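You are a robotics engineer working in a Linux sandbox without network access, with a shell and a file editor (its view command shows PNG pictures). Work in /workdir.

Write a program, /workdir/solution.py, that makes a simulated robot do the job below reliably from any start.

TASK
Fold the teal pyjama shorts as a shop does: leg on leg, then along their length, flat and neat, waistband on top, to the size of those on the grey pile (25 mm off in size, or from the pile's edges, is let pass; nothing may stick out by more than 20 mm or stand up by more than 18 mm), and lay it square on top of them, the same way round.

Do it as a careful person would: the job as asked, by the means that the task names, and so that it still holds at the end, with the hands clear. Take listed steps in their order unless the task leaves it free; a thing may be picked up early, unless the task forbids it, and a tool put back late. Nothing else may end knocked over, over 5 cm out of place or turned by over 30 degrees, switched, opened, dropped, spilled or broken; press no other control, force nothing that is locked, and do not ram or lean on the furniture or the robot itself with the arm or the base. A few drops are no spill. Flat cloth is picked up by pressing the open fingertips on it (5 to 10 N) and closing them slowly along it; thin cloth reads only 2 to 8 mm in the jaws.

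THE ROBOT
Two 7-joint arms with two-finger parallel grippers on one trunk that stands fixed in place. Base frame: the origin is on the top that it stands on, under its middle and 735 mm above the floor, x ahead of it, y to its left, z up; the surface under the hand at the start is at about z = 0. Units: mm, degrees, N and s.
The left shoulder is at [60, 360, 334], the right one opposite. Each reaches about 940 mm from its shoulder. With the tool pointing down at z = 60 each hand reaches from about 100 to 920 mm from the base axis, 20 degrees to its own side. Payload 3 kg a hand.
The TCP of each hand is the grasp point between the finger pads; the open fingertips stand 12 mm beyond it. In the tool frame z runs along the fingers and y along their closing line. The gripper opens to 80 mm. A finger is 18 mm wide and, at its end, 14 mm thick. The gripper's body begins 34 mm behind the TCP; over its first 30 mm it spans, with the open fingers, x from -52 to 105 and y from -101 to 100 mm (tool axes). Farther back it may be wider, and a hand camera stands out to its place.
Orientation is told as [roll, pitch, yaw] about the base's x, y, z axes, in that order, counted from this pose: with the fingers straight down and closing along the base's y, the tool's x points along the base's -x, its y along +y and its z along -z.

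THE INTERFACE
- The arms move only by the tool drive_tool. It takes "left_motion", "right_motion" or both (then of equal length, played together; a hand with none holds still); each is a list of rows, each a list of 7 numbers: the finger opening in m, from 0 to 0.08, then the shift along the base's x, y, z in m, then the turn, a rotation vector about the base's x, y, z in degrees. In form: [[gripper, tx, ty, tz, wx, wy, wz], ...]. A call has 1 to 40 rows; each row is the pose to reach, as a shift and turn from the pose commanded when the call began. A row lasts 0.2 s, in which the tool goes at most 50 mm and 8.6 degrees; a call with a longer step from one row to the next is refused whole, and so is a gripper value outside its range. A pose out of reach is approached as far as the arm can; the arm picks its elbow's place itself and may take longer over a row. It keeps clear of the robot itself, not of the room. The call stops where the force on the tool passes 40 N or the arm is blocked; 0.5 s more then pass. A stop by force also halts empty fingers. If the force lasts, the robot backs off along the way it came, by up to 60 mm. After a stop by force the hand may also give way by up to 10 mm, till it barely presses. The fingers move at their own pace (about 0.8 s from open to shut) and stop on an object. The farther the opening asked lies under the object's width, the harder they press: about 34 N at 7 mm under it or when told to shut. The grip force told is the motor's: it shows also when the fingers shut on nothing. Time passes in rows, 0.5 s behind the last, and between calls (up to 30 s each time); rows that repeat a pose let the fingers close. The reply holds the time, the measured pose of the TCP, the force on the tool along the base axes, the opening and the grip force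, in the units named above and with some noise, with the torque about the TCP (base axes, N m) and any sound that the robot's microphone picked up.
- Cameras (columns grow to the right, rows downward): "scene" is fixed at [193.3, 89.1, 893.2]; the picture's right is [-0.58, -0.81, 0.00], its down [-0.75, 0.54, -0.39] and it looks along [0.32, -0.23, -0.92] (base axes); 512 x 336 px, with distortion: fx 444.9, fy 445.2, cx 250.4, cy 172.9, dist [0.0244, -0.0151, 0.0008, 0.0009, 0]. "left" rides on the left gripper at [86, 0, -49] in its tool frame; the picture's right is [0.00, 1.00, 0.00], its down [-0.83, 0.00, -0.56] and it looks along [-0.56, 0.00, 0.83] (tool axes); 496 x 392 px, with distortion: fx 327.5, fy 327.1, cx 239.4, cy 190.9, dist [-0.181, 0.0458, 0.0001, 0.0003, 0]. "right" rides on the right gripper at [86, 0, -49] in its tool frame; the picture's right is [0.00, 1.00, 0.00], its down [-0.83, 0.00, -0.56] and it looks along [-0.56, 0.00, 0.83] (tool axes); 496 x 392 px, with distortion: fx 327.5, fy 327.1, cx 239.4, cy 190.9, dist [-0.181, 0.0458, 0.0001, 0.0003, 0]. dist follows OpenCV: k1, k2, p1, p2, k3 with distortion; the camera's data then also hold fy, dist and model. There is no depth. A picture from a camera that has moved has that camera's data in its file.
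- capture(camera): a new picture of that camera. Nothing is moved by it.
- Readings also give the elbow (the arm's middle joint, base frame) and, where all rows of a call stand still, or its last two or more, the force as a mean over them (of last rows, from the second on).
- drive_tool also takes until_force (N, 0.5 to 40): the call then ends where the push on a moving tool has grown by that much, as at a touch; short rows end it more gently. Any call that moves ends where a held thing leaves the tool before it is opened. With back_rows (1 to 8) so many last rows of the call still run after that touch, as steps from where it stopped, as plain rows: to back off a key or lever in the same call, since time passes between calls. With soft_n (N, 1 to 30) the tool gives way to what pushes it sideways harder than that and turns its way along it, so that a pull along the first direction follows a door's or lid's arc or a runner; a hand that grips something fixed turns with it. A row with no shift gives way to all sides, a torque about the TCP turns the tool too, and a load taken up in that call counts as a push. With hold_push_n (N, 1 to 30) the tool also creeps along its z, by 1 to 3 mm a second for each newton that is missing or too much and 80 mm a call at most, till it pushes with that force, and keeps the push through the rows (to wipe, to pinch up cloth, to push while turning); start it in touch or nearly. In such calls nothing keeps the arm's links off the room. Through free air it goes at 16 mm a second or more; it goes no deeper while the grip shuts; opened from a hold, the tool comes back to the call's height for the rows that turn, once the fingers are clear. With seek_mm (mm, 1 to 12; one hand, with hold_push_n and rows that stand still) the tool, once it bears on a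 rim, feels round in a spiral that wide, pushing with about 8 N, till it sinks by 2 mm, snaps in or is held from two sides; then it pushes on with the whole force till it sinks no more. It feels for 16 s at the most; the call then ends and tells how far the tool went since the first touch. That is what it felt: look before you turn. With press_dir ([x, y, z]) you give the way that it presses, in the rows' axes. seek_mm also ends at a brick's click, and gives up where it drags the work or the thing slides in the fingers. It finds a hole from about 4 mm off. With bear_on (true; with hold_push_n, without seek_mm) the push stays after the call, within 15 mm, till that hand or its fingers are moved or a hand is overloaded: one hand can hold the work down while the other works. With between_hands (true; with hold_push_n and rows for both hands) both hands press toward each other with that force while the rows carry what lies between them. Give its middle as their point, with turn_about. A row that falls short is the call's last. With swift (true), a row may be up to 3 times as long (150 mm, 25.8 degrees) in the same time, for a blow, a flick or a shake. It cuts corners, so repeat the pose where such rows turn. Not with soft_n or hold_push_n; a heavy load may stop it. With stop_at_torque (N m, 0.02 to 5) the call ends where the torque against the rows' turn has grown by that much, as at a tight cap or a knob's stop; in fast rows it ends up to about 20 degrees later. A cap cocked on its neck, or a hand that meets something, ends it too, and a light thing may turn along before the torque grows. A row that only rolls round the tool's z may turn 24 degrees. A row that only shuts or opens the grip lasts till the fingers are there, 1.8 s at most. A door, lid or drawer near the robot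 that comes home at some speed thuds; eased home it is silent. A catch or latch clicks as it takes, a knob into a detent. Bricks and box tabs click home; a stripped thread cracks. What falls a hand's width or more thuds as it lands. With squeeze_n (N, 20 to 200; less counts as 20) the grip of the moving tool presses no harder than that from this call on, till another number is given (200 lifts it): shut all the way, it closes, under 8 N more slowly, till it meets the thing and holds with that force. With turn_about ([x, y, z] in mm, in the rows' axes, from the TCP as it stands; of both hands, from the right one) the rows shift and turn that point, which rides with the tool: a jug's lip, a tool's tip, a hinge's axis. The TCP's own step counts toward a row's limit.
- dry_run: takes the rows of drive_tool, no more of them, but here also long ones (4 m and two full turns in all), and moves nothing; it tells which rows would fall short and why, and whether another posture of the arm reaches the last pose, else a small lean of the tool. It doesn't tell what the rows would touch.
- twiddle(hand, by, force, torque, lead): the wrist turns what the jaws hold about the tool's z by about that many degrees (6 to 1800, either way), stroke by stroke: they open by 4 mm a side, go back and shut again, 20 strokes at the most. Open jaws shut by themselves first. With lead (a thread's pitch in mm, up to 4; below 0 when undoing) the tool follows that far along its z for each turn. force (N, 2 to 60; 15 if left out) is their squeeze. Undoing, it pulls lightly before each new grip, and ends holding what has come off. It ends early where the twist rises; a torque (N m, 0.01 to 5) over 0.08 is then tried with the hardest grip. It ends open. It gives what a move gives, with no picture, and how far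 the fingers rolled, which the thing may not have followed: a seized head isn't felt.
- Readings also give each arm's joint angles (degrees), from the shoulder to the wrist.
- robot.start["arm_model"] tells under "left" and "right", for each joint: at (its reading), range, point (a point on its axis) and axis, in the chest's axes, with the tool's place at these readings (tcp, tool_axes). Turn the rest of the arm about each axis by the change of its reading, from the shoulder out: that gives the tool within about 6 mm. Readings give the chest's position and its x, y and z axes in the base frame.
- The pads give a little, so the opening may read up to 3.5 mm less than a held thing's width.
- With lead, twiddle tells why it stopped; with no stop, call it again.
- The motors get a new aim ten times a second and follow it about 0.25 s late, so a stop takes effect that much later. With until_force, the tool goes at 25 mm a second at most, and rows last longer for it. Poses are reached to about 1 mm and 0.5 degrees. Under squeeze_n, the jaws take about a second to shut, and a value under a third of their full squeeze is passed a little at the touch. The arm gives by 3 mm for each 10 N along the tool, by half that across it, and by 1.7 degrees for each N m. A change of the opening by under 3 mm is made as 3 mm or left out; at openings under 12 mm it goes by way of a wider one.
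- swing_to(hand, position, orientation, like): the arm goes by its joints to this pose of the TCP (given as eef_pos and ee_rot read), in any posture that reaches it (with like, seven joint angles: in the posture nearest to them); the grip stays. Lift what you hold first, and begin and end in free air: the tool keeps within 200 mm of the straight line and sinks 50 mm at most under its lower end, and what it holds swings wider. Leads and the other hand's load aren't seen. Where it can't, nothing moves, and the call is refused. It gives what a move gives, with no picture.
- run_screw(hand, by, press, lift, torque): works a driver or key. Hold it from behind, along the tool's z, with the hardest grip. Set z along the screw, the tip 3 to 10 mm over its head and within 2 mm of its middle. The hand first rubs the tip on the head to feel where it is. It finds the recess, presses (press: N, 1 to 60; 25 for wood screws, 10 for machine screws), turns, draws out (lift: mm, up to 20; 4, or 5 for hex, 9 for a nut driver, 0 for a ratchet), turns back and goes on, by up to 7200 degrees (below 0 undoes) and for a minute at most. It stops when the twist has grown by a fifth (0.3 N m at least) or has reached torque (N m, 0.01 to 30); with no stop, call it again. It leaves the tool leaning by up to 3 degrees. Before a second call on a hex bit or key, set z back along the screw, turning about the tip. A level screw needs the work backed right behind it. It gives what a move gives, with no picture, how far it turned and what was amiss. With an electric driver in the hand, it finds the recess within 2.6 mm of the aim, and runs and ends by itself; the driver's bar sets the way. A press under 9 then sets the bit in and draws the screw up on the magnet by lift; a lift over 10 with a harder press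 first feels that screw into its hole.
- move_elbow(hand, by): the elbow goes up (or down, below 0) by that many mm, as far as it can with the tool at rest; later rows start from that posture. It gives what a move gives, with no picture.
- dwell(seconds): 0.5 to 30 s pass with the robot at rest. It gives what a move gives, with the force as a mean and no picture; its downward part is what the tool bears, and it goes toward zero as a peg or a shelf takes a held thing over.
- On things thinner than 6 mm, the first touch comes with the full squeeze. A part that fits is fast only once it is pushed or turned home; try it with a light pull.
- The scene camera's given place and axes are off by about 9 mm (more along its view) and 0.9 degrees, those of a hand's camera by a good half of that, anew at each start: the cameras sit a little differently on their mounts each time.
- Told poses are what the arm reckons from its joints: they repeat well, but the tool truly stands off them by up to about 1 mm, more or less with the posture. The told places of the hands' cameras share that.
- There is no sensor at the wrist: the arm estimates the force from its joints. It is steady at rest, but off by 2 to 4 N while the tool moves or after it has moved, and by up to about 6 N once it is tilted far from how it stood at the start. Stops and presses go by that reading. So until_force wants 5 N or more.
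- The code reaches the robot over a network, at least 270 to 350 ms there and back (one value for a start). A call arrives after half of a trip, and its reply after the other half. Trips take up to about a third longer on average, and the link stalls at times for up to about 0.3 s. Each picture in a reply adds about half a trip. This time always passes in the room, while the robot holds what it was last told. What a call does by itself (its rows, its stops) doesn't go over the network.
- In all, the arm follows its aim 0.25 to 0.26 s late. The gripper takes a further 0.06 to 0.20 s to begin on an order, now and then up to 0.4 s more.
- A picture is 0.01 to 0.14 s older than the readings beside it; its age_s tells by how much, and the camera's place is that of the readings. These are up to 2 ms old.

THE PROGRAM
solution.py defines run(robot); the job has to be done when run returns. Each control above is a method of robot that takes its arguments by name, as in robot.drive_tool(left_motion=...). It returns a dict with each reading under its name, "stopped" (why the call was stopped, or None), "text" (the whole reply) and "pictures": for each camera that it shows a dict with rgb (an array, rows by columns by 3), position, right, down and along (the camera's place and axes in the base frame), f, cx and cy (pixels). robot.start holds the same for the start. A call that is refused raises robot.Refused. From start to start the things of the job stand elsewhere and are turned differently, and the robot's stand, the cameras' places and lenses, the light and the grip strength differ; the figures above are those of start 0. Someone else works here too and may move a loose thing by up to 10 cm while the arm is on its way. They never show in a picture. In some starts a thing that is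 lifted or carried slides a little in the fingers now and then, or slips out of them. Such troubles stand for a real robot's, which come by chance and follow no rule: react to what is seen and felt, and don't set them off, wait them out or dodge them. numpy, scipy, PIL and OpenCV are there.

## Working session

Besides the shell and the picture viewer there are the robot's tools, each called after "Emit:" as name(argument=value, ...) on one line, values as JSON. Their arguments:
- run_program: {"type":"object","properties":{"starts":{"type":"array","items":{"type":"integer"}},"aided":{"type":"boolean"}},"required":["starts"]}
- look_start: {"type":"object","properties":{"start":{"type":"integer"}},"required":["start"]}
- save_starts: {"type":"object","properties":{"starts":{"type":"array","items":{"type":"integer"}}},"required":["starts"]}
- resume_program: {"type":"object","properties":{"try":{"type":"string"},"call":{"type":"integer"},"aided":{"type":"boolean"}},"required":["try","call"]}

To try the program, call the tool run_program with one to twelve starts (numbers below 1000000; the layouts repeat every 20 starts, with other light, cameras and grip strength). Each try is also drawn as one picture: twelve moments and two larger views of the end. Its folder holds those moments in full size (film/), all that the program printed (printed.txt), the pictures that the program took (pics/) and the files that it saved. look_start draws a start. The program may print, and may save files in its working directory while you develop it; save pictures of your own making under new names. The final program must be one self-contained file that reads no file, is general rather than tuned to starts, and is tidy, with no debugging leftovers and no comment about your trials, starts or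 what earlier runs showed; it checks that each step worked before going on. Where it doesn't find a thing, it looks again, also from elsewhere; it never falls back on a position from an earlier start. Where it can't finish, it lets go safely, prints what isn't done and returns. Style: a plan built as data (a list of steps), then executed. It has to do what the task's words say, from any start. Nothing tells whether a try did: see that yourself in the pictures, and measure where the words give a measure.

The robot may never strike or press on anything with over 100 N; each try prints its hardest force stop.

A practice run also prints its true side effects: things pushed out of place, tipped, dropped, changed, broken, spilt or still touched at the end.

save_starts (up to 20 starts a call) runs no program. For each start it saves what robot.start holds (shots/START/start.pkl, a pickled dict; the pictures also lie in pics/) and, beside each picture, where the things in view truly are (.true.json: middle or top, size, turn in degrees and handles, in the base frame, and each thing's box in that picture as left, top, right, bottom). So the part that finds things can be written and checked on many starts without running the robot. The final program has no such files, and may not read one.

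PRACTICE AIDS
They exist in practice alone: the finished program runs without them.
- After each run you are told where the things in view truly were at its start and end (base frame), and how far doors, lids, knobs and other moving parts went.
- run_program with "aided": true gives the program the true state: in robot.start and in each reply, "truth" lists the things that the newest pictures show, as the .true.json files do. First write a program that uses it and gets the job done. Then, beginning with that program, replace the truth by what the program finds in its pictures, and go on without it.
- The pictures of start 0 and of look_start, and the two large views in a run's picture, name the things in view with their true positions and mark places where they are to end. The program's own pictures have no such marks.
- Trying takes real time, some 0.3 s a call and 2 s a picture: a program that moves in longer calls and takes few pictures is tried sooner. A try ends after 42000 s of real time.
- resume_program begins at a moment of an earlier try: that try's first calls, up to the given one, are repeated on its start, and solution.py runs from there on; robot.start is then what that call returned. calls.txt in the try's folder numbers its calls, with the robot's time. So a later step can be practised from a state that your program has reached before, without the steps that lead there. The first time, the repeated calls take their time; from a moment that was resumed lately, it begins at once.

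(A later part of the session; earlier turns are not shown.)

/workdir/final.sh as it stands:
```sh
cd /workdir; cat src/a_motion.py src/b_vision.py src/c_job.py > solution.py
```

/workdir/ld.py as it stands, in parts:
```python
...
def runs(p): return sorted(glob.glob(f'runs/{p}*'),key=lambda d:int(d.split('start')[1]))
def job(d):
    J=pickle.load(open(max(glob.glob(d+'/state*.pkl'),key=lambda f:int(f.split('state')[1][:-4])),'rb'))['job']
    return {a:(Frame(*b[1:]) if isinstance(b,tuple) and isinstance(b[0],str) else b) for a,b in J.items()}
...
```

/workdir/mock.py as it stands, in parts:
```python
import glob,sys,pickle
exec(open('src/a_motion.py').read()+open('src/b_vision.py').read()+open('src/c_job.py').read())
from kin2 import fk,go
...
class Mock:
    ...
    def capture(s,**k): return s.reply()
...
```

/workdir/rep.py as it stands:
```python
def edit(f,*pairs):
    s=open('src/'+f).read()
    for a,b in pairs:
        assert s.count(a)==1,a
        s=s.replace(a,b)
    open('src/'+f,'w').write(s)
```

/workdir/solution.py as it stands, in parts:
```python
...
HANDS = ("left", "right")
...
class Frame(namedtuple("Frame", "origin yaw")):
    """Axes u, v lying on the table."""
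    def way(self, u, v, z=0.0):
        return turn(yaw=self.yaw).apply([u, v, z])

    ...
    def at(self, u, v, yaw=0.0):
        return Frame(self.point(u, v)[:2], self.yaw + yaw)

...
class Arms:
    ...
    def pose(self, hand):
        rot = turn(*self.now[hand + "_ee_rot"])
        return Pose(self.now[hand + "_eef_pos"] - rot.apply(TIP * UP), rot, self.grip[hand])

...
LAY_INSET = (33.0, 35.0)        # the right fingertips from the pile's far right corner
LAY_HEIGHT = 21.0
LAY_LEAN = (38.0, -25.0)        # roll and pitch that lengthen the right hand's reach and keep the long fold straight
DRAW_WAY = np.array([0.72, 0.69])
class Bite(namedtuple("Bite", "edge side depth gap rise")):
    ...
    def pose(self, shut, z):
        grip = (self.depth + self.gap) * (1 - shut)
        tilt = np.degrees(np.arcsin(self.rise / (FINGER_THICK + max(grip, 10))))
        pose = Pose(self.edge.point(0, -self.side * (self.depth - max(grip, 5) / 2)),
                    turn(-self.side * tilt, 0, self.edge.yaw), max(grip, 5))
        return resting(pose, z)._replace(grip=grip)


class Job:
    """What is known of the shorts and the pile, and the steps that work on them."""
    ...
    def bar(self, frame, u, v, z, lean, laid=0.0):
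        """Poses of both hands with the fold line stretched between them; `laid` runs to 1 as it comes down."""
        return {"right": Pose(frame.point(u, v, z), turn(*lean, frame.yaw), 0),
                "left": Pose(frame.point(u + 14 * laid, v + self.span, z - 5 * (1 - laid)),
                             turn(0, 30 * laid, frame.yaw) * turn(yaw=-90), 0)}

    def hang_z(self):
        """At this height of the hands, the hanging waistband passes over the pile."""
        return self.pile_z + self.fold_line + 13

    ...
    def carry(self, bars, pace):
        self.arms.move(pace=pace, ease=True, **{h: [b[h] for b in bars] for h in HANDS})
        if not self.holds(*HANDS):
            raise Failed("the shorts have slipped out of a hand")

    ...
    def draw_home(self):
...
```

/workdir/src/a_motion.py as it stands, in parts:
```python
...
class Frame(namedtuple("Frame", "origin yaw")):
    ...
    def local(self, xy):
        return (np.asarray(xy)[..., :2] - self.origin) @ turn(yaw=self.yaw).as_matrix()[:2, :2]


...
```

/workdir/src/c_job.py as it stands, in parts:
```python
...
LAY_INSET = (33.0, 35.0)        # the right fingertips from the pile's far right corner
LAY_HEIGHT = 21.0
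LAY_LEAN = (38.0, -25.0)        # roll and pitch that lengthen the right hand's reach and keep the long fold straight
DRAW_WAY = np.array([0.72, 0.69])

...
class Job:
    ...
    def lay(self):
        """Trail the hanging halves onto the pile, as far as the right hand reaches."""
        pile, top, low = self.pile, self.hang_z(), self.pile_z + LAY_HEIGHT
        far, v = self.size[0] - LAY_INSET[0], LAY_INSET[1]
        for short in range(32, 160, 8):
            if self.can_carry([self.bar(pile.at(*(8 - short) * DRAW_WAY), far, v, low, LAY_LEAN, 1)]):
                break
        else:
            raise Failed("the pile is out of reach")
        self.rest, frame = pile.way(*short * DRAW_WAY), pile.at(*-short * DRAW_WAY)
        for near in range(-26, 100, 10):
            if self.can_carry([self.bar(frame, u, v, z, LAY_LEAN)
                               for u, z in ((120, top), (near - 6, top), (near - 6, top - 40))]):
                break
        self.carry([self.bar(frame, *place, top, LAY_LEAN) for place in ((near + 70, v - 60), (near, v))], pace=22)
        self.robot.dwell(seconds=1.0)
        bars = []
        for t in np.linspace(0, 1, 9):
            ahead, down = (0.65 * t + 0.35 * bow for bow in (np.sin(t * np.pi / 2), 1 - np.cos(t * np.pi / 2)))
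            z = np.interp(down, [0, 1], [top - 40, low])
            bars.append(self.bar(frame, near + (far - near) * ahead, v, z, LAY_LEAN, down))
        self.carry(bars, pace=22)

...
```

View /workdir/pics/m2.png

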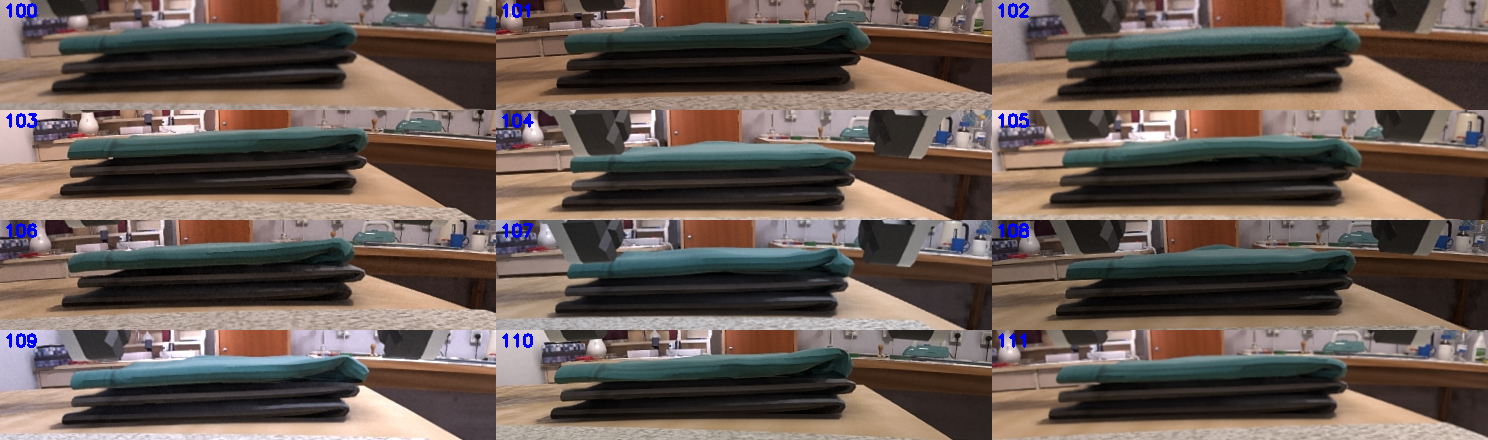

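```bash
cd /workdir && sh final.sh && cat >> solution.py <<'E'

class Spy:
    def __init__(s,r): s.r=r; s.start=r.start; s.Refused=r.Refused
    def show(s,o):
        t=s.r.capture(camera='left')['truth']
        print([(x['centre'],x['yaw']) for x in t if 'grey' in x['name']][:2],(o['stopped'] or '')[:60],*['| %s %.0f %.0f %.1f f %.0f %.0f %.0f w %.1f'%(h[0],*o[h+'_eef_pos'],*o[h+'_contact_force'],o[h+'_width']) for h in HANDS])
    def __getattr__(s,name):
        def f(**k):
            o=getattr(s.r,name)(**k)
            if name=='drive_tool': s.show(o)
            return o
        return f
def run(robot):
    r=Spy(robot); j=Job(r); j.arms.grip={h:0 for h in HANDS}
    r.show(robot.start)
    j.pile=Frame(np.array([355.,369.]),-1.); j.rest=j.pile.way(*32*DRAW_WAY)
    j.draw_home()
E
```

```text
(no output)
```

Emit:
resume_program(try="061_start106", call=109, aided=true)

```text
start 106: the program ran to its end; ended at 234 s after 13 calls; force stops 0; side effects: none; picture: runs/062_start106/film.png
truly, at the start (base frame, mm): teal pyjama shorts middle [462.0, -20.0, 10.0], its own corners (two of the hem, then the upper outer ends) [[700.0, -337.0, 13.0], [700.0, 297.0, 13.0], [220.0, 178.0, 14.0], [221.0, -215.0, 18.0]], the middle of its top edge [220.0, -20.0, 9.0], 100% lying open; pressing board middle [460.0, -20.0, 4.0], turned 90.0 degrees; folded grey shorts middle [496.0, 523.0, 24.0], turned 89.0 degrees; folded grey shorts middle [504.0, 523.0, 8.0], turned 87.0 degrees
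truly, at the end (base frame, mm): teal pyjama shorts middle [506.0, 506.0, 41.0], its own corners (two of the hem, then the upper outer ends) [[460.0, 676.0, 38.0], [437.0, 677.0, 37.0], [360.0, 569.0, 30.0], [361.0, 570.0, 44.0]], the middle of its top edge [351.0, 378.0, 46.0], 31% lying open; pressing board middle [460.0, -20.0, 4.0], turned 90.0 degrees; folded grey shorts middle [508.0, 525.0, 24.0], turned 85.0 degrees; folded grey shorts middle [505.0, 523.0, 8.0], turned 86.0 degrees
[([505.0, 524.0, 24.0], 86.0), ([505.0, 523.0, 8.0], 86.0)]  | l 599 597 63.8 f -1 1 2 w 6.8 | r 570 367 61.7 f -1 1 -3 w 6.9
[([505.0, 524.0, 24.0], 86.0), ([505.0, 523.0, 8.0], 86.0)]  | l 599 597 63.8 f -2 1 2 w 6.8 | r 569 354 64.9 f 1 1 -3 w 36.0
[([505.0, 524.0, 24.0], 86.0), ([505.0, 523.0, 8.0], 86.0)]  | l 599 597 63.8 f -1 1 2 w 6.8 | r 569 302 103.5 f 1 -1 -3 w 36.0
[([508.0, 525.0, 24.0], 85.0), ([505.0, 523.0, 8.0], 86.0)]  | l 622 619 61.2 f -2 0 -0 w 6.8 | r 569 302 104.5 f 1 -0 -3 w 36.0
[([508.0, 525.0, 24.0], 85.0), ([505.0, 523.0, 8.0], 86.0)]  | l 622 620 65.0 f -1 1 1 w 23.8 | r 569 302 104.4 f 1 -0 -3 w 36.0
[([508.0, 525.0, 24.0], 85.0), ([505.0, 523.0, 8.0], 86.0)]  | l 668 618 104.8 f 0 2 -1 w 50.0 | r 569 302 104.3 f 1 -0 -3 w 36.0
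[([508.0, 525.0, 24.0], 85.0), ([505.0, 523.0, 8.0], 86.0)]  | l 668 618 215.6 f 1 2 0 w 50.0 | r 488 -14 261.8 f 0 2 -1 w 80.0
```

```bash
cd /workdir && ls runs/061_start106 runs/061_start106/pics | head -12 && sh final.sh && cat >> solution.py <<'E'

class Spy:
    def __init__(s,r): s.r=r; s.start=r.start; s.Refused=r.Refused
    def show(s,o):
        t=s.r.capture(camera='left')['truth']; s.r.capture(camera='scene')
        print([(x['centre'],x['yaw']) for x in t if 'grey' in x['name']][:1],[(x['own_corners'],x['neck']) for x in t if 'teal' in x['name']],*['| %s %.0f %.0f %.1f w %.1f'%(h[0],*o[h+'_eef_pos'],o[h+'_width']) for h in HANDS])
def run(robot):
    r=Spy(robot); r.show(robot.start)
E
```

```text
runs/061_start106:
calls.txt
film
film.png
pics
printed.txt
solution.py

runs/061_start106/pics:
000_left.json
000_left.png
000_right.json
```

Emit:
resume_program(try="061_start106", call=108, aided=true)

```text
start 106: the program ran to its end; ended at 214 s after 2 calls; force stops 0; side effects: pyjama shorts is still touched; picture: runs/063_start106/film.png
truly, at the start (base frame, mm): teal pyjama shorts middle [462.0, -20.0, 10.0], its own corners (two of the hem, then the upper outer ends) [[700.0, -337.0, 13.0], [700.0, 297.0, 13.0], [220.0, 178.0, 14.0], [221.0, -215.0, 18.0]], the middle of its top edge [220.0, -20.0, 9.0], 100% lying open; pressing board middle [460.0, -20.0, 4.0], turned 90.0 degrees; folded grey shorts middle [496.0, 523.0, 24.0], turned 89.0 degrees; folded grey shorts middle [504.0, 523.0, 8.0], turned 87.0 degrees
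truly, at the end (base frame, mm): teal pyjama shorts middle [309.0, 487.0, 202.0], its own corners (two of the hem, then the upper outer ends) [[346.0, 665.0, 135.0], [345.0, 637.0, 113.0], [312.0, 530.0, 52.0], [265.0, 522.0, 62.0]], the middle of its top edge [299.0, 342.0, 81.0], 9% lying open; folded grey shorts middle [496.0, 523.0, 24.0], turned 89.0 degrees; folded grey shorts middle [504.0, 523.0, 8.0], turned 87.0 degrees
[([496.0, 523.0, 24.0], 89.0)] [([[346.0, 665.0, 135.0], [345.0, 637.0, 113.0], [312.0, 530.0, 52.0], [264.0, 522.0, 62.0]], [299.0, 342.0, 81.0])] | l 311 604 316.4 w 6.8 | r 302 373 318.1 w 6.9
```

```bash
cd /workdir && sh final.sh; cat ld.py; python3 - <<'E'
exec(open('ld.py').read())
import re
for b in ('055','056','057','058','059','060'):
  for d in runs(b):
    try: J=job(d)
    except Exception as e: continue
    L=[l for l in open(d+'/log.txt') if ' lay dwell' in l]
    if not L: continue
    m=re.findall(r'\| [lr] (\S+) (\S+) (\S+).*?w (\S+)',L[0]); F=J['pile']
    print(d[5:],'pilez %.0f'%J['pile_z'],'pyaw %.0f'%F.yaw,[ (F.local([float(x[0]),float(x[1])]).round().tolist(),x[2],x[3]) for x in m],'rest %.0f'%np.linalg.norm(J['rest']))
E
```

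```text
import sys,glob,os,pickle,json
exec(open('src/a_motion.py').read()+open('src/b_vision.py').read())
def load(f):
    d=json.load(open(f[:-4]+'.json')); d=d.get('camera',d) if isinstance(d.get('camera'),dict) else d
    d['rgb']=cv2.imread(f)[...,::-1]; return d
def runs(p): return sorted(glob.glob(f'runs/{p}*'),key=lambda d:int(d.split('start')[1]))
def job(d):
    J=pickle.load(open(max(glob.glob(d+'/state*.pkl'),key=lambda f:int(f.split('state')[1][:-4])),'rb'))['job']
    return {a:(Frame(*b[1:]) if isinstance(b,tuple) and isinstance(b[0],str) else b) for a,b in J.items()}
def views(d,step):
    caps=[l.split()[1] for l in open(d+'/log.txt') if ' cap ' in l]; J=job(d)
    pics=[f for f in sorted(glob.glob(d+'/pics/*.png')) if '/000_' not in f][-len(caps):]
    return [View(load(f),J['mounts']['left' if 'left' in f else 'right']) for f,s in zip(pics,caps) if s.startswith(step)]
055_start63 pilez 32 pyaw 8 [([-49.0, 240.0], '319.1', '5.8'), ([-52.0, 6.0], '319.5', '3.5')] rest 32
055_start68 pilez 32 pyaw -2 [([-63.0, 242.0], '318.2', '8.6'), ([-65.0, -0.0], '320.0', '10.4')] rest 32
055_start69 pilez 31 pyaw 7 [([-55.0, 238.0], '318.2', '5.7'), ([-58.0, 0.0], '319.4', '3.8')] rest 40
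055_start76 pilez 31 pyaw -5 [([-49.0, 244.0], '317.2', '6.8'), ([-53.0, 5.0], '319.3', '7.0')] rest 32
055_start82 pilez 31 pyaw 7 [([-60.0, 235.0], '318.3', '6.3'), ([-65.0, -6.0], '319.3', '7.6')] rest 48
055_start84 pilez 32 pyaw -2 [([-49.0, 247.0], '319.0', '5.1'), ([-53.0, 6.0], '321.4', '11.2')] rest 32
055_start85 pilez 32 pyaw 3 [([-60.0, 235.0], '318.1', '5.8'), ([-64.0, -5.0], '320.0', '4.1')] rest 48
055_start86 pilez 31 pyaw -2 [([-50.0, 243.0], '317.4', '8.6'), ([-53.0, 6.0], '318.6', '3.6')] rest 32
055_start87 pilez 31 pyaw 1 [([-49.0, 244.0], '318.0', '6.9'), ([-52.0, 6.0], '320.1', '5.1')] rest 32
055_start93 pilez 32 pyaw 5 [([-49.0, 245.0], '318.4', '5.1'), ([-53.0, 6.0], '320.5', '4.1')] rest 32
055_start97 pilez 32 pyaw 9 [([-55.0, 233.0], '319.3', '6.8'), ([-59.0, -1.0], '320.0', '3.8')] rest 40
055_start99 pilez 31 pyaw -7 [([-49.0, 250.0], '319.2', '4.3'), ([-53.0, 5.0], '319.6', '3.8')] rest 32
056_start68 pilez 32 pyaw -2 [([-54.0, 244.0], '318.4', '8.9'), ([-58.0, 4.0], '320.0', '8.8')] rest 32
057_start95 pilez 32 pyaw 4 [([-49.0, 242.0], '312.0', '5.0'), ([-53.0, 6.0], '313.4', '3.8')] rest 32
060_start60 pilez 31 pyaw 6 [([-49.0, 237.0], '317.6', '6.6'), ([-53.0, 6.0], '319.2', '4.1')] rest 32
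060_start61 pilez 32 pyaw -6 [([-49.0, 242.0], '319.6', '5.0'), ([-53.0, 5.0], '321.1', '3.5')] rest 32
060_start70 pilez 31 pyaw 10 [([-66.0, 217.0], '318.3', '5.8'), ([-70.0, -11.0], '320.5', '3.6')] rest 56
060_start71 pilez 32 pyaw -4 [([-49.0, 237.0], '318.1', '7.4'), ([-53.0, 6.0], '320.3', '3.7')] rest 32
060_start72 pilez 31 pyaw 7 [([-56.0, 236.0], '317.3', '9.4'), ([-59.0, 0.0], '319.4', '5.9')] rest 40
060_start74 pilez 32 pyaw 1 [([-66.0, 221.0], '317.7', '6.1'), ([-70.0, -11.0], '319.3', '7.6')] rest 56
060_start75 pilez 32 pyaw 3 [([-49.0, 240.0], '317.6', '6.6'), ([-52.0, 6.0], '319.7', '8.8')] rest 32
060_start76 pilez 31 pyaw -5 [([-49.0, 238.0], '318.4', '6.8'), ([-52.0, 5.0], '319.8', '3.5')] rest 32
060_start82 pilez 31 pyaw 7 [([-61.0, 222.0], '317.9', '5.6'), ([-64.0, -6.0], '319.3', '7.9')] rest 48
060_start85 pilez 32 pyaw 3 [([-60.0, 226.0], '317.7', '5.8'), ([-64.0, -6.0], '320.5', '4.1')] rest 48
060_start87 pilez 31 pyaw 1 [([-50.0, 235.0], '317.4', '5.7'), ([-52.0, 7.0], '319.2', '4.2')] rest 32
```

View /workdir/runs/063_start106/film.png

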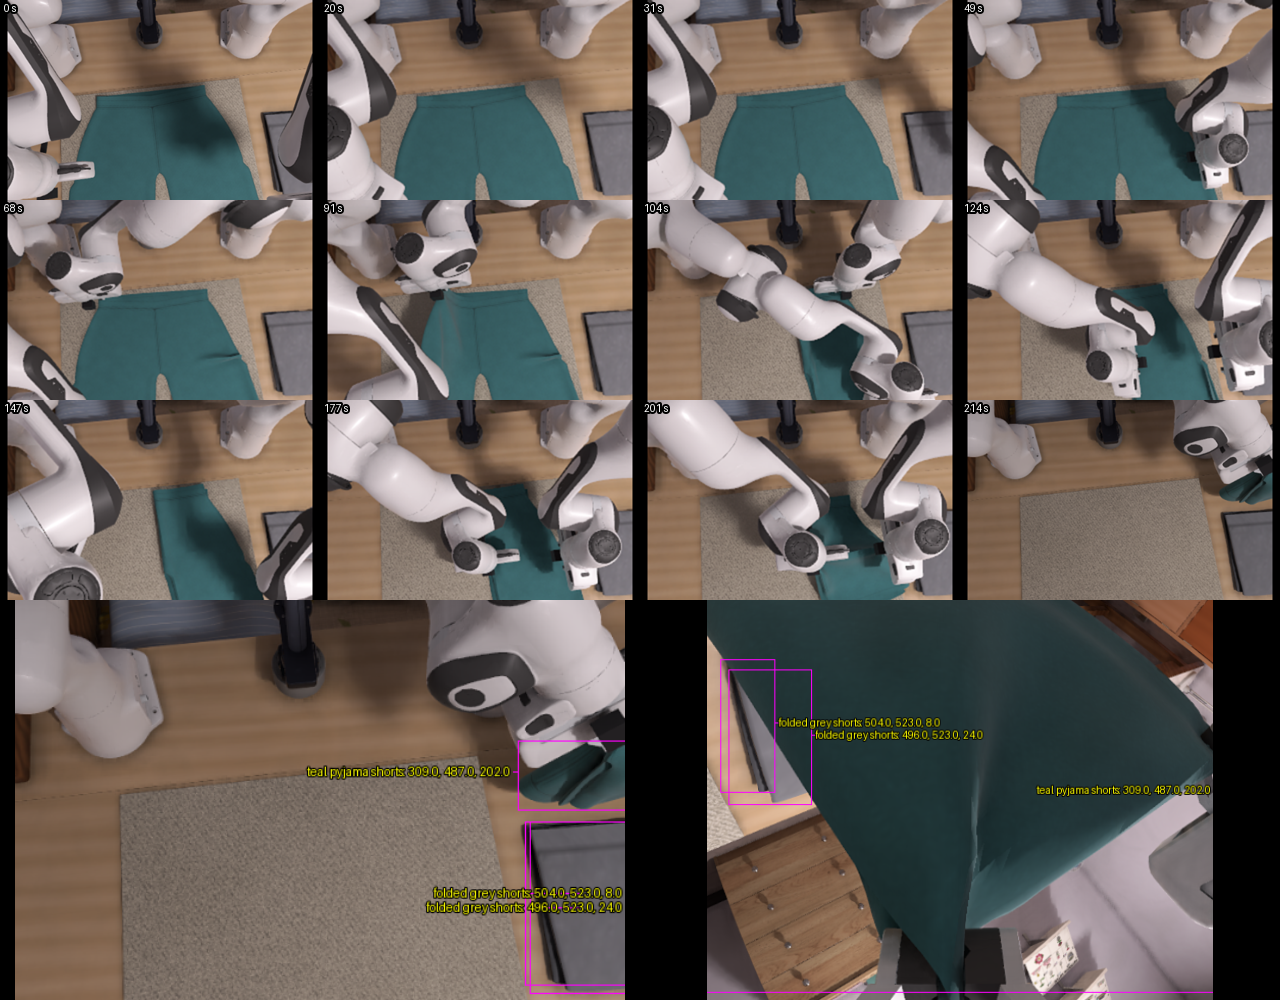

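```bash
cd /workdir && cat > src/x_lay.py <<'E'

def show(j,tag=''):
    t=j.robot.capture(camera='left')['truth']; o=j.arms.now
    T=[x for x in t if 'teal' in x['name']][0]; C=np.array(T['own_corners']+[T['neck']])
    print(tag,[(x['centre'][:2],x['yaw']) for x in t if 'grey' in x['name'] and x['centre'][2]>15],' '.join('%.0f,%.0f,%.0f'%(*j.pile.local(c),c[2]) for c in C))
def run(robot):
    j=Job(robot); a=j.arms; a.grip={h:0 for h in HANDS}
    r,l=a.pose('right').tip,a.pose('left').tip
    yaw=a.now['right_ee_rot'][2]
    frame=Frame(r[:2],yaw).at(26,-LAY_INSET[1]); j.pile=frame.at(*32*DRAW_WAY); j.rest=j.pile.way(*32*DRAW_WAY)
    j.size=np.array([276.,313.]); j.fold_line=266; j.pile_z=r[2]-279; j.span=frame.local(l)[1]-LAY_INSET[1]
    print(j.pile,j.pile_z,j.span)
    near,far,v,top,low=-26,j.size[0]-LAY_INSET[0],LAY_INSET[1],j.hang_z(),j.pile_z+LAY_HEIGHT
    bars=[]
    for t in np.linspace(0,1,9):
        ahead, down = (0.65 * t + 0.35 * bow for bow in (np.sin(t * np.pi / 2), 1 - np.cos(t * np.pi / 2)))
        bars.append(j.bar(frame, near + (far - near) * ahead, v, np.interp(down, [0, 1], [top - DIP, low]), LAY_LEAN, down))
    if STEP:
        for k,b in enumerate(bars): j.carry([b],22); show(j,k)
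    else: j.carry(bars,22); show(j)
    j.draw_home(); show(j,'end')
E
sh final.sh; cat src/x_lay.py >> solution.py; echo "STEP=1; DIP=40" >> solution.py
```

```text
(no output)
```

Emit:
resume_program(try="061_start106", call=108, aided=true)

```text
start 106: the program ran to its end; ended at 261 s after 25 calls; force stops 0; side effects: none; picture: runs/064_start106/film.png
truly, at the start (base frame, mm): teal pyjama shorts middle [462.0, -20.0, 10.0], its own corners (two of the hem, then the upper outer ends) [[700.0, -337.0, 13.0], [700.0, 297.0, 13.0], [220.0, 178.0, 14.0], [221.0, -215.0, 18.0]], the middle of its top edge [220.0, -20.0, 9.0], 100% lying open; pressing board middle [460.0, -20.0, 4.0], turned 90.0 degrees; folded grey shorts middle [496.0, 523.0, 24.0], turned 89.0 degrees; folded grey shorts middle [504.0, 523.0, 8.0], turned 87.0 degrees
truly, at the end (base frame, mm): teal pyjama shorts middle [508.0, 505.0, 41.0], its own corners (two of the hem, then the upper outer ends) [[464.0, 681.0, 44.0], [436.0, 677.0, 40.0], [362.0, 564.0, 34.0], [362.0, 565.0, 47.0]], the middle of its top edge [357.0, 373.0, 47.0], 31% lying open; pressing board middle [460.0, -20.0, 4.0], turned 90.0 degrees; folded grey shorts middle [496.0, 523.0, 24.0], turned 89.0 degrees; folded grey shorts middle [504.0, 523.0, 8.0], turned 87.0 degrees
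Frame(origin=array([355.11866539, 366.47473256]), yaw=-1.2) 30.548514367152052 223.7502905769378
0 [([496.0, 523.0], 89.0)] -14,297,95 -17,269,73 -47,162,12 -93,153,22 -55,-27,42
1 [([496.0, 523.0], 89.0)] 25,299,77 24,270,55 -23,163,1 -51,155,4 -21,-25,21
2 [([496.0, 523.0], 89.0)] 62,299,55 55,271,32 -24,164,2 -47,154,6 -2,-24,5
3 [([496.0, 523.0], 89.0)] 79,300,33 45,280,11 -25,164,2 -50,154,6 -6,-24,1
4 [([496.0, 523.0], 89.0)] 78,300,34 35,282,4 -29,163,2 -53,152,7 -12,-23,1
5 [([496.0, 523.0], 89.0)] 78,299,35 32,284,7 -29,163,2 -53,152,8 -14,-22,1
6 [([496.0, 523.0], 89.0)] 78,299,35 31,287,14 -28,164,2 -45,158,10 -18,-21,5
7 [([496.0, 523.0], 89.0)] 78,299,37 40,287,15 -26,166,4 -37,168,24 -22,-22,17
8 [([496.0, 523.0], 89.0)] 89,297,49 55,294,33 -19,176,25 -21,178,43 -19,-15,35
end [([496.0, 523.0], 89.0)] 102,317,44 74,312,40 3,198,34 3,199,47 2,7,47
```

```bash
cd /workdir && sh final.sh; cat src/x_lay.py >> solution.py; echo "STEP=0; DIP=40" >> solution.py
```

```text
(no output)
```

Emit:
resume_program(try="061_start106", call=108, aided=true)

```text
start 106: the program ran to its end; ended at 232 s after 9 calls; force stops 0; side effects: none; picture: runs/065_start106/film.png
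truly, at the start (base frame, mm): teal pyjama shorts middle [462.0, -20.0, 10.0], its own corners (two of the hem, then the upper outer ends) [[700.0, -337.0, 13.0], [700.0, 297.0, 13.0], [220.0, 178.0, 14.0], [221.0, -215.0, 18.0]], the middle of its top edge [220.0, -20.0, 9.0], 100% lying open; pressing board middle [460.0, -20.0, 4.0], turned 90.0 degrees; folded grey shorts middle [496.0, 523.0, 24.0], turned 89.0 degrees; folded grey shorts middle [504.0, 523.0, 8.0], turned 87.0 degrees
truly, at the end (base frame, mm): teal pyjama shorts middle [507.0, 505.0, 41.0], its own corners (two of the hem, then the upper outer ends) [[459.0, 678.0, 38.0], [437.0, 677.0, 38.0], [361.0, 566.0, 32.0], [362.0, 567.0, 46.0]], the middle of its top edge [354.0, 376.0, 46.0], 31% lying open; pressing board middle [460.0, -20.0, 4.0], turned 90.0 degrees; folded grey shorts middle [505.0, 524.0, 24.0], turned 87.0 degrees; folded grey shorts middle [505.0, 523.0, 8.0], turned 86.0 degrees
Frame(origin=array([355.11866539, 366.47473256]), yaw=-1.2) 30.548514367152052 223.7502905769378
 [([505.0, 524.0], 87.0)] 89,303,39 59,295,31 -16,179,16 -19,180,35 -20,-12,29
end [([505.0, 524.0], 87.0)] 97,314,38 75,312,38 2,200,32 3,201,46 -1,9,46
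```

```bash
cd /workdir && sed -i 's/else: j.carry(bars,22)/else: j.carry(bars,PACE)/' src/x_lay.py; sh final.sh; cat src/x_lay.py >> solution.py; echo "STEP=0; DIP=40; PACE=13" >> solution.py
```

```text
(no output)
```

Emit:
resume_program(try="061_start106", call=108, aided=true)

```text
start 106: the program ran to its end; ended at 234 s after 9 calls; force stops 0; side effects: none; picture: runs/066_start106/film.png
truly, at the start (base frame, mm): teal pyjama shorts middle [462.0, -20.0, 10.0], its own corners (two of the hem, then the upper outer ends) [[700.0, -337.0, 13.0], [700.0, 297.0, 13.0], [220.0, 178.0, 14.0], [221.0, -215.0, 18.0]], the middle of its top edge [220.0, -20.0, 9.0], 100% lying open; pressing board middle [460.0, -20.0, 4.0], turned 90.0 degrees; folded grey shorts middle [496.0, 523.0, 24.0], turned 89.0 degrees; folded grey shorts middle [504.0, 523.0, 8.0], turned 87.0 degrees
truly, at the end (base frame, mm): teal pyjama shorts middle [508.0, 504.0, 41.0], its own corners (two of the hem, then the upper outer ends) [[463.0, 681.0, 45.0], [436.0, 676.0, 38.0], [362.0, 563.0, 33.0], [362.0, 564.0, 47.0]], the middle of its top edge [357.0, 373.0, 47.0], 31% lying open; pressing board middle [460.0, -20.0, 4.0], turned 90.0 degrees; folded grey shorts middle [496.0, 523.0, 24.0], turned 89.0 degrees; folded grey shorts middle [504.0, 523.0, 8.0], turned 87.0 degrees
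Frame(origin=array([355.11866539, 366.47473256]), yaw=-1.2) 30.548514367152052 223.7502905769378
 [([496.0, 523.0], 89.0)] 86,295,50 55,292,33 -19,175,25 -21,177,43 -18,-16,35
end [([496.0, 523.0], 89.0)] 101,317,45 74,311,38 3,197,33 3,198,47 2,7,47
```

```bash
cd /workdir && sh final.sh; cat src/x_lay.py >> solution.py; echo "STEP=0; DIP=20; PACE=22" >> solution.py
```

```text
(no output)
```

Emit:
resume_program(try="061_start106", call=108, aided=true)

```text
start 106: the program ran to its end; ended at 232 s after 9 calls; force stops 0; side effects: none; picture: runs/067_start106/film.png
truly, at the start (base frame, mm): teal pyjama shorts middle [462.0, -20.0, 10.0], its own corners (two of the hem, then the upper outer ends) [[700.0, -337.0, 13.0], [700.0, 297.0, 13.0], [220.0, 178.0, 14.0], [221.0, -215.0, 18.0]], the middle of its top edge [220.0, -20.0, 9.0], 100% lying open; pressing board middle [460.0, -20.0, 4.0], turned 90.0 degrees; folded grey shorts middle [496.0, 523.0, 24.0], turned 89.0 degrees; folded grey shorts middle [504.0, 523.0, 8.0], turned 87.0 degrees
truly, at the end (base frame, mm): teal pyjama shorts middle [509.0, 504.0, 41.0], its own corners (two of the hem, then the upper outer ends) [[458.0, 671.0, 39.0], [433.0, 669.0, 43.0], [360.0, 567.0, 33.0], [362.0, 569.0, 46.0]], the middle of its top edge [352.0, 377.0, 47.0], 31% lying open; pressing board middle [460.0, -20.0, 4.0], turned 90.0 degrees; folded grey shorts middle [496.0, 523.0, 24.0], turned 89.0 degrees; folded grey shorts middle [504.0, 523.0, 8.0], turned 87.0 degrees
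Frame(origin=array([355.11866539, 366.47473256]), yaw=-1.2) 30.548514367152052 223.7502905769378
 [([496.0, 523.0], 89.0)] 89,297,39 53,288,38 -21,178,25 -21,180,43 -23,-12,38
end [([496.0, 523.0], 89.0)] 96,307,39 72,304,43 1,201,33 3,203,46 -3,10,47
```

```bash
cd /workdir && sh final.sh; cat src/x_lay.py >> solution.py; echo "STEP=0; DIP=28; PACE=15" >> solution.py
```

```text
(no output)
```

Emit:
resume_program(try="061_start106", call=108, aided=true)

```text
start 106: the program ran to its end; ended at 234 s after 9 calls; force stops 0; side effects: none; picture: runs/068_start106/film.png
truly, at the start (base frame, mm): teal pyjama shorts middle [462.0, -20.0, 10.0], its own corners (two of the hem, then the upper outer ends) [[700.0, -337.0, 13.0], [700.0, 297.0, 13.0], [220.0, 178.0, 14.0], [221.0, -215.0, 18.0]], the middle of its top edge [220.0, -20.0, 9.0], 100% lying open; pressing board middle [460.0, -20.0, 4.0], turned 90.0 degrees; folded grey shorts middle [496.0, 523.0, 24.0], turned 89.0 degrees; folded grey shorts middle [504.0, 523.0, 8.0], turned 87.0 degrees
truly, at the end (base frame, mm): teal pyjama shorts middle [509.0, 504.0, 41.0], its own corners (two of the hem, then the upper outer ends) [[457.0, 674.0, 38.0], [435.0, 671.0, 38.0], [362.0, 565.0, 33.0], [362.0, 567.0, 47.0]], the middle of its top edge [353.0, 376.0, 47.0], 31% lying open; pressing board middle [460.0, -20.0, 4.0], turned 90.0 degrees; folded grey shorts middle [496.0, 523.0, 24.0], turned 89.0 degrees; folded grey shorts middle [504.0, 523.0, 8.0], turned 87.0 degrees
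Frame(origin=array([355.11866539, 366.47473256]), yaw=-1.2) 30.548514367152052 223.7502905769378
 [([496.0, 523.0], 89.0)] 86,298,39 53,288,33 -20,176,25 -22,179,44 -22,-13,38
end [([496.0, 523.0], 89.0)] 95,310,38 73,306,38 3,199,33 3,201,47 -2,9,47
```

```bash
cd /workdir && python3 - <<'E'
from rep import edit
edit('c_job.py',
('''LAY_HEIGHT = 21.0
''','''LAY_HEIGHT = 21.0
LAY_DIP = 28.0          # slack with which the trailing begins; with more, the cloth hangs low over the pile's edge
'''),
('(near - 6, top - 40))]):','(near - 6, top - LAY_DIP))]):'),
('[top - 40, low]','[top - LAY_DIP, low]'),
('self.carry(bars, pace=22)','self.carry(bars, pace=15)'))
E
sh final.sh; python3 mock.py "[0]" | tail -6; awk 'length>120' solution.py; diff solution.py src/solution_061.py
```

```text
lay             | l err 0 ey 411 lim j4 14 j6 53 | r err 0 ey 348 lim j2 18 j6 1
draw_home       | l err 0 ey 429 lim j2 37 j6 75 | r err 0 ey 281 lim j2 19 j6 6
check_laid      | l err 0 ey 412 lim j2 53 j6 100
pat_edges       | l err 0 ey 390 lim j4 11 j6 9
check_flat      | l err 0 ey 474 lim j4 13 j6 27 | r err 0 ey 281 lim j2 43 j6 20
check_square    | l err 0 ey 467 lim j4 20 j6 53
412d411
< LAY_DIP = 28.0          # slack with which the trailing begins; with more, the cloth hangs low over the pile's edge
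814c813
<                                for u, z in ((120, top), (near - 6, top), (near - 6, top - LAY_DIP))]):
---
>                                for u, z in ((120, top), (near - 6, top), (near - 6, top - 40))]):
821c820
<             z = np.interp(down, [0, 1], [top - LAY_DIP, low])
---
>             z = np.interp(down, [0, 1], [top - 40, low])
823c822
<         self.carry(bars, pace=15)
---
>         self.carry(bars, pace=22)
```

Emit:
run_program(starts=[112,113,114,115,116,117,118,119,120,121,122,126])

```text
start 112: the program ran to its end; ended at 324 s after 186 calls; force stops 1, the hardest at 40 N; side effects: none; picture: runs/069_start112/film.png
truly, at the start (base frame, mm): teal pyjama shorts middle [452.0, -59.0, 10.0], its own corners (two of the hem, then the upper outer ends) [[688.0, -378.0, 13.0], [692.0, 256.0, 13.0], [212.0, 141.0, 14.0], [210.0, -252.0, 18.0]], the middle of its top edge [210.0, -58.0, 9.0], 100% lying open; pressing board middle [450.0, -59.0, 4.0], turned 90.0 degrees; folded grey shorts middle [509.0, 495.0, 24.0], turned 97.0 degrees; folded grey shorts middle [515.0, 493.0, 8.0], turned 95.0 degrees
truly, at the end (base frame, mm): teal pyjama shorts middle [528.0, 478.0, 40.0], its own corners (two of the hem, then the upper outer ends) [[454.0, 633.0, 34.0], [432.0, 630.0, 39.0], [369.0, 516.0, 34.0], [372.0, 525.0, 43.0]], the middle of its top edge [394.0, 329.0, 45.0], 32% lying open; pressing board middle [450.0, -59.0, 4.0], turned 90.0 degrees; folded grey shorts middle [509.0, 495.0, 24.0], turned 97.0 degrees; folded grey shorts middle [515.0, 493.0, 8.0], turned 95.0 degrees
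The highest place stands up by 12 mm.
Off the pile's near, right, far and left edge: -0, 7, 9, -9 mm. Off its length and width: 9, -16 mm. Sticking out: 10 mm.
The shorts lie folded on the pile.

start 113: the program ran to its end; ended at 323 s after 185 calls; force stops 0; side effects: none; picture: runs/069_start113/film.png
truly, at the start (base frame, mm): teal pyjama shorts middle [444.0, -90.0, 10.0], its own corners (two of the hem, then the upper outer ends) [[706.0, -388.0, 13.0], [658.0, 245.0, 13.0], [189.0, 90.0, 14.0], [219.0, -302.0, 18.0]], the middle of its top edge [203.0, -108.0, 9.0], 100% lying open; pressing board middle [443.0, -90.0, 4.0], turned 94.0 degrees; folded grey shorts middle [458.0, 459.0, 24.0], turned 95.0 degrees; folded grey shorts middle [465.0, 458.0, 8.0], turned 93.0 degrees
truly, at the end (base frame, mm): teal pyjama shorts middle [472.0, 438.0, 40.0], its own corners (two of the hem, then the upper outer ends) [[392.0, 587.0, 33.0], [376.0, 593.0, 43.0], [315.0, 471.0, 33.0], [324.0, 495.0, 41.0]], the middle of its top edge [338.0, 298.0, 47.0], 32% lying open; pressing board middle [443.0, -90.0, 4.0], turned 94.0 degrees; folded grey shorts middle [458.0, 459.0, 24.0], turned 95.0 degrees; folded grey shorts middle [465.0, 458.0, 8.0], turned 93.0 degrees
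The highest place stands up by 12 mm.
Off the pile's near, right, far and left edge: -5, 2, 4, -12 mm. Off its length and width: 8, -14 mm. Sticking out: 16 mm.
The shorts lie folded on the pile.

start 114: the program ran to its end; ended at 327 s after 191 calls; force stops 1, the hardest at 40 N; side effects: none; picture: runs/069_start114/film.png
truly, at the start (base frame, mm): teal pyjama shorts middle [443.0, -54.0, 10.0], its own corners (two of the hem, then the upper outer ends) [[661.0, -386.0, 13.0], [700.0, 248.0, 13.0], [214.0, 159.0, 14.0], [190.0, -234.0, 18.0]], the middle of its top edge [201.0, -39.0, 9.0], 100% lying open; pressing board middle [441.0, -54.0, 4.0], turned 86.0 degrees; folded grey shorts middle [532.0, 526.0, 24.0], turned 92.0 degrees; folded grey shorts middle [540.0, 527.0, 8.0], turned 90.0 degrees
truly, at the end (base frame, mm): teal pyjama shorts middle [552.0, 507.0, 40.0], its own corners (two of the hem, then the upper outer ends) [[485.0, 653.0, 33.0], [465.0, 676.0, 39.0], [401.0, 550.0, 34.0], [400.0, 562.0, 41.0]], the middle of its top edge [412.0, 366.0, 45.0], 32% lying open; pressing board middle [441.0, -54.0, 4.0], turned 86.0 degrees; folded grey shorts middle [533.0, 526.0, 24.0], turned 92.0 degrees; folded grey shorts middle [540.0, 527.0, 8.0], turned 90.0 degrees
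The highest place stands up by 12 mm.
Off the pile's near, right, far and left edge: 5, 0, 13, -4 mm. Off its length and width: 8, -4 mm. Sticking out: 13 mm.
The shorts lie folded on the pile.

start 115: the program ran to its end; ended at 333 s after 187 calls; force stops 1, the hardest at 40 N; side effects: none; picture: runs/069_start115/film.png
truly, at the start (base frame, mm): teal pyjama shorts middle [424.0, -37.0, 10.0], its own corners (two of the hem, then the upper outer ends) [[662.0, -354.0, 13.0], [662.0, 280.0, 13.0], [182.0, 161.0, 14.0], [183.0, -232.0, 18.0]], the middle of its top edge [182.0, -37.0, 9.0], 100% lying open; pressing board middle [422.0, -37.0, 4.0], turned 90.0 degrees; folded grey shorts middle [483.0, 513.0, 24.0], turned 94.0 degrees; folded grey shorts middle [490.0, 513.0, 8.0], turned 92.0 degrees
truly, at the end (base frame, mm): teal pyjama shorts middle [507.0, 488.0, 40.0], its own corners (two of the hem, then the upper outer ends) [[439.0, 639.0, 34.0], [392.0, 627.0, 43.0], [350.0, 536.0, 34.0], [350.0, 537.0, 47.0]], the middle of its top edge [365.0, 342.0, 43.0], 32% lying open; pressing board middle [422.0, -37.0, 4.0], turned 90.0 degrees; folded grey shorts middle [483.0, 513.0, 24.0], turned 94.0 degrees; folded grey shorts middle [490.0, 513.0, 8.0], turned 92.0 degrees
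The highest place stands up by 7 mm.
Off the pile's near, right, far and left edge: 3, -2, 16, -21 mm. Off its length and width: 13, -19 mm. Sticking out: 19 mm.
The shorts lie folded on the pile.

start 116: the program ran to its end; ended at 330 s after 191 calls; force stops 0; side effects: none; picture: runs/069_start116/film.png
truly, at the start (base frame, mm): teal pyjama shorts middle [453.0, -169.0, 10.0], its own corners (two of the hem, then the upper outer ends) [[705.0, -476.0, 13.0], [677.0, 158.0, 13.0], [203.0, 18.0, 14.0], [221.0, -375.0, 18.0]], the middle of its top edge [212.0, -180.0, 9.0], 100% lying open; pressing board middle [451.0, -169.0, 4.0], turned 93.0 degrees
truly, at the end (base frame, mm): teal pyjama shorts middle [472.0, 381.0, 40.0], its own corners (two of the hem, then the upper outer ends) [[431.0, 550.0, 34.0], [406.0, 552.0, 41.0], [326.0, 451.0, 34.0], [330.0, 455.0, 48.0]], the middle of its top edge [308.0, 259.0, 44.0], 32% lying open; pressing board middle [451.0, -169.0, 4.0], turned 93.0 degrees; folded grey shorts middle [456.0, 402.0, 24.0], turned 86.0 degrees; folded grey shorts middle [464.0, 397.0, 8.0], turned 83.0 degrees
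The highest place stands up by 6 mm.
Off the pile's near, right, far and left edge: -0, 7, 7, -3 mm. Off its length and width: 7, -10 mm. Sticking out: 10 mm.
The shorts lie folded on the pile.

start 117: the program ran to its end; ended at 326 s after 183 calls; force stops 1, the hardest at 40 N; side effects: none; picture: runs/069_start117/film.png
truly, at the start (base frame, mm): teal pyjama shorts middle [453.0, -67.0, 10.0], its own corners (two of the hem, then the upper outer ends) [[672.0, -398.0, 13.0], [708.0, 236.0, 13.0], [223.0, 145.0, 14.0], [201.0, -248.0, 18.0]], the middle of its top edge [211.0, -54.0, 9.0], 100% lying open; pressing board middle [451.0, -67.0, 4.0], turned 87.0 degrees; folded grey shorts middle [490.0, 498.0, 24.0], turned 100.0 degrees; folded grey shorts middle [496.0, 494.0, 8.0], turned 97.0 degrees
truly, at the end (base frame, mm): teal pyjama shorts middle [513.0, 478.0, 40.0], its own corners (two of the hem, then the upper outer ends) [[435.0, 620.0, 34.0], [409.0, 626.0, 41.0], [349.0, 512.0, 34.0], [354.0, 514.0, 47.0]], the middle of its top edge [382.0, 319.0, 42.0], 32% lying open; pressing board middle [451.0, -67.0, 4.0], turned 87.0 degrees; folded grey shorts middle [490.0, 498.0, 24.0], turned 100.0 degrees; folded grey shorts middle [496.0, 494.0, 8.0], turned 97.0 degrees
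The highest place stands up by 6 mm.
Off the pile's near, right, far and left edge: 1, 4, 14, -14 mm. Off its length and width: 13, -18 mm. Sticking out: 14 mm.
The shorts lie folded on the pile.

start 118: the program ran to its end; ended at 337 s after 182 calls; force stops 0; side effects: none; picture: runs/069_start118/film.png
truly, at the start (base frame, mm): teal pyjama shorts middle [448.0, -61.0, 10.0], its own corners (two of the hem, then the upper outer ends) [[668.0, -391.0, 13.0], [704.0, 243.0, 13.0], [218.0, 151.0, 14.0], [197.0, -242.0, 18.0]], the middle of its top edge [207.0, -47.0, 9.0], 100% lying open; folded grey shorts middle [448.0, 497.0, 24.0], turned 95.0 degrees; folded grey shorts middle [455.0, 496.0, 8.0], turned 92.0 degrees; pressing board middle [446.0, -61.0, 4.0], turned 87.0 degrees
truly, at the end (base frame, mm): teal pyjama shorts middle [466.0, 478.0, 40.0], its own corners (two of the hem, then the upper outer ends) [[393.0, 635.0, 33.0], [372.0, 631.0, 40.0], [310.0, 528.0, 34.0], [313.0, 528.0, 49.0]], the middle of its top edge [323.0, 334.0, 44.0], 32% lying open; pressing board middle [446.0, -61.0, 4.0], turned 87.0 degrees; folded grey shorts middle [448.0, 497.0, 24.0], turned 95.0 degrees; folded grey shorts middle [455.0, 496.0, 8.0], turned 92.0 degrees
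The highest place stands up by 4 mm.
Off the pile's near, right, far and left edge: -1, 5, 8, -10 mm. Off its length and width: 9, -15 mm. Sticking out: 9 mm.
The shorts lie folded on the pile.

start 119: the program ran to its end; ended at 337 s after 206 calls; force stops 0; side effects: none; picture: runs/069_start119/film.png
truly, at the start (base frame, mm): teal pyjama shorts middle [446.0, -43.0, 10.0], its own corners (two of the hem, then the upper outer ends) [[691.0, -355.0, 13.0], [677.0, 279.0, 13.0], [201.0, 150.0, 14.0], [210.0, -243.0, 18.0]], the middle of its top edge [205.0, -48.0, 9.0], 100% lying open; folded grey shorts middle [465.0, 494.0, 24.0], turned 84.0 degrees; folded grey shorts middle [472.0, 488.0, 8.0], turned 82.0 degrees; pressing board middle [444.0, -43.0, 4.0], turned 91.0 degrees
truly, at the end (base frame, mm): teal pyjama shorts middle [478.0, 478.0, 40.0], its own corners (two of the hem, then the upper outer ends) [[425.0, 644.0, 33.0], [418.0, 654.0, 49.0], [336.0, 553.0, 34.0], [341.0, 557.0, 47.0]], the middle of its top edge [313.0, 363.0, 48.0], 31% lying open; pressing board middle [444.0, -43.0, 4.0], turned 91.0 degrees; folded grey shorts middle [465.0, 494.0, 24.0], turned 84.0 degrees; folded grey shorts middle [472.0, 488.0, 8.0], turned 82.0 degrees
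The highest place stands up by 14 mm.
Off the pile's near, right, far and left edge: -1, 9, 4, 3 mm. Off its length and width: 5, -6 mm. Sticking out: 14 mm.
The shorts lie folded on the pile.

start 120: the program ran to its end; ended at 340 s after 186 calls; force stops 0; side effects: none; picture: runs/069_start120/film.png
truly, at the start (base frame, mm): teal pyjama shorts middle [464.0, -69.0, 10.0], its own corners (two of the hem, then the upper outer ends) [[696.0, -391.0, 13.0], [708.0, 244.0, 13.0], [227.0, 135.0, 14.0], [219.0, -258.0, 18.0]], the middle of its top edge [222.0, -64.0, 9.0], 100% lying open; folded grey shorts middle [507.0, 490.0, 24.0], turned 97.0 degrees; folded grey shorts middle [514.0, 488.0, 8.0], turned 95.0 degrees; pressing board middle [462.0, -69.0, 4.0], turned 89.0 degrees
truly, at the end (base frame, mm): teal pyjama shorts middle [525.0, 478.0, 40.0], its own corners (two of the hem, then the upper outer ends) [[451.0, 635.0, 34.0], [436.0, 636.0, 40.0], [368.0, 519.0, 34.0], [369.0, 522.0, 48.0]], the middle of its top edge [387.0, 325.0, 41.0], 32% lying open; pressing board middle [462.0, -69.0, 4.0], turned 89.0 degrees; folded grey shorts middle [507.0, 490.0, 24.0], turned 97.0 degrees; folded grey shorts middle [514.0, 488.0, 8.0], turned 95.0 degrees
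The highest place stands up by 10 mm.
Off the pile's near, right, far and left edge: -3, 10, 6, -1 mm. Off its length and width: 9, -10 mm. Sticking out: 9 mm.
The shorts lie folded on the pile.

start 121: the program ran to its end; ended at 332 s after 190 calls; force stops 1, the hardest at 40 N; side effects: none; picture: runs/069_start121/film.png
truly, at the start (base frame, mm): teal pyjama shorts middle [448.0, -98.0, 10.0], its own corners (two of the hem, then the upper outer ends) [[686.0, -416.0, 13.0], [686.0, 219.0, 13.0], [207.0, 101.0, 14.0], [207.0, -293.0, 18.0]], the middle of its top edge [206.0, -98.0, 9.0], 100% lying open; pressing board middle [446.0, -98.0, 4.0], turned 90.0 degrees; folded grey shorts middle [482.0, 442.0, 24.0], turned 85.0 degrees
truly, at the end (base frame, mm): teal pyjama shorts middle [495.0, 418.0, 41.0], its own corners (two of the hem, then the upper outer ends) [[436.0, 565.0, 33.0], [431.0, 593.0, 35.0], [351.0, 498.0, 34.0], [353.0, 486.0, 47.0]], the middle of its top edge [328.0, 301.0, 36.0], 31% lying open; pressing board middle [446.0, -98.0, 4.0], turned 90.0 degrees; folded grey shorts middle [482.0, 442.0, 24.0], turned 85.0 degrees; folded grey shorts middle [489.0, 436.0, 8.0], turned 82.0 degrees
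The highest place stands up by 10 mm.
Off the pile's near, right, far and left edge: -1, 3, 10, -9 mm. Off its length and width: 11, -12 mm. Sticking out: 10 mm.
The shorts lie folded on the pile.

start 122: the program ran to its end; ended at 340 s after 191 calls; force stops 1, the hardest at 40 N; side effects: none; picture: runs/069_start122/film.png
truly, at the start (base frame, mm): teal pyjama shorts middle [444.0, -61.0, 10.0], its own corners (two of the hem, then the upper outer ends) [[706.0, -359.0, 13.0], [656.0, 274.0, 13.0], [188.0, 118.0, 14.0], [219.0, -274.0, 18.0]], the middle of its top edge [203.0, -80.0, 9.0], 100% lying open; pressing board middle [442.0, -61.0, 4.0], turned 94.0 degrees
truly, at the end (base frame, mm): teal pyjama shorts middle [516.0, 497.0, 40.0], its own corners (two of the hem, then the upper outer ends) [[443.0, 659.0, 34.0], [420.0, 654.0, 41.0], [357.0, 527.0, 33.0], [358.0, 539.0, 46.0]], the middle of its top edge [384.0, 344.0, 45.0], 32% lying open; pressing board middle [442.0, -61.0, 4.0], turned 94.0 degrees; folded grey shorts middle [494.0, 517.0, 24.0], turned 98.0 degrees; folded grey shorts middle [501.0, 514.0, 8.0], turned 95.0 degrees
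The highest place stands up by 5 mm.
Off the pile's near, right, far and left edge: 2, 2, 10, -4 mm. Off its length and width: 8, -6 mm. Sticking out: 11 mm.
The shorts lie folded on the pile.

start 126: the program ran to its end; ended at 318 s after 193 calls; force stops 1, the hardest at 40 N; side effects: none; picture: runs/069_start126/film.png
truly, at the start (base frame, mm): teal pyjama shorts middle [462.0, -20.0, 10.0], its own corners (two of the hem, then the upper outer ends) [[700.0, -337.0, 13.0], [700.0, 297.0, 13.0], [220.0, 178.0, 14.0], [221.0, -215.0, 18.0]], the middle of its top edge [220.0, -20.0, 9.0], 100% lying open; pressing board middle [460.0, -20.0, 4.0], turned 90.0 degrees; folded grey shorts middle [496.0, 523.0, 24.0], turned 89.0 degrees; folded grey shorts middle [504.0, 523.0, 8.0], turned 87.0 degrees
truly, at the end (base frame, mm): teal pyjama shorts middle [514.0, 501.0, 40.0], its own corners (two of the hem, then the upper outer ends) [[455.0, 663.0, 35.0], [428.0, 657.0, 38.0], [360.0, 555.0, 34.0], [363.0, 567.0, 45.0]], the middle of its top edge [364.0, 369.0, 45.0], 32% lying open; pressing board middle [460.0, -20.0, 4.0], turned 90.0 degrees; folded grey shorts middle [496.0, 523.0, 24.0], turned 89.0 degrees; folded grey shorts middle [504.0, 523.0, 8.0], turned 87.0 degrees
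The highest place stands up by 7 mm.
Off the pile's near, right, far and left edge: 1, 1, 14, -12 mm. Off its length and width: 13, -13 mm. Sticking out: 15 mm.
The shorts lie folded on the pile.
```

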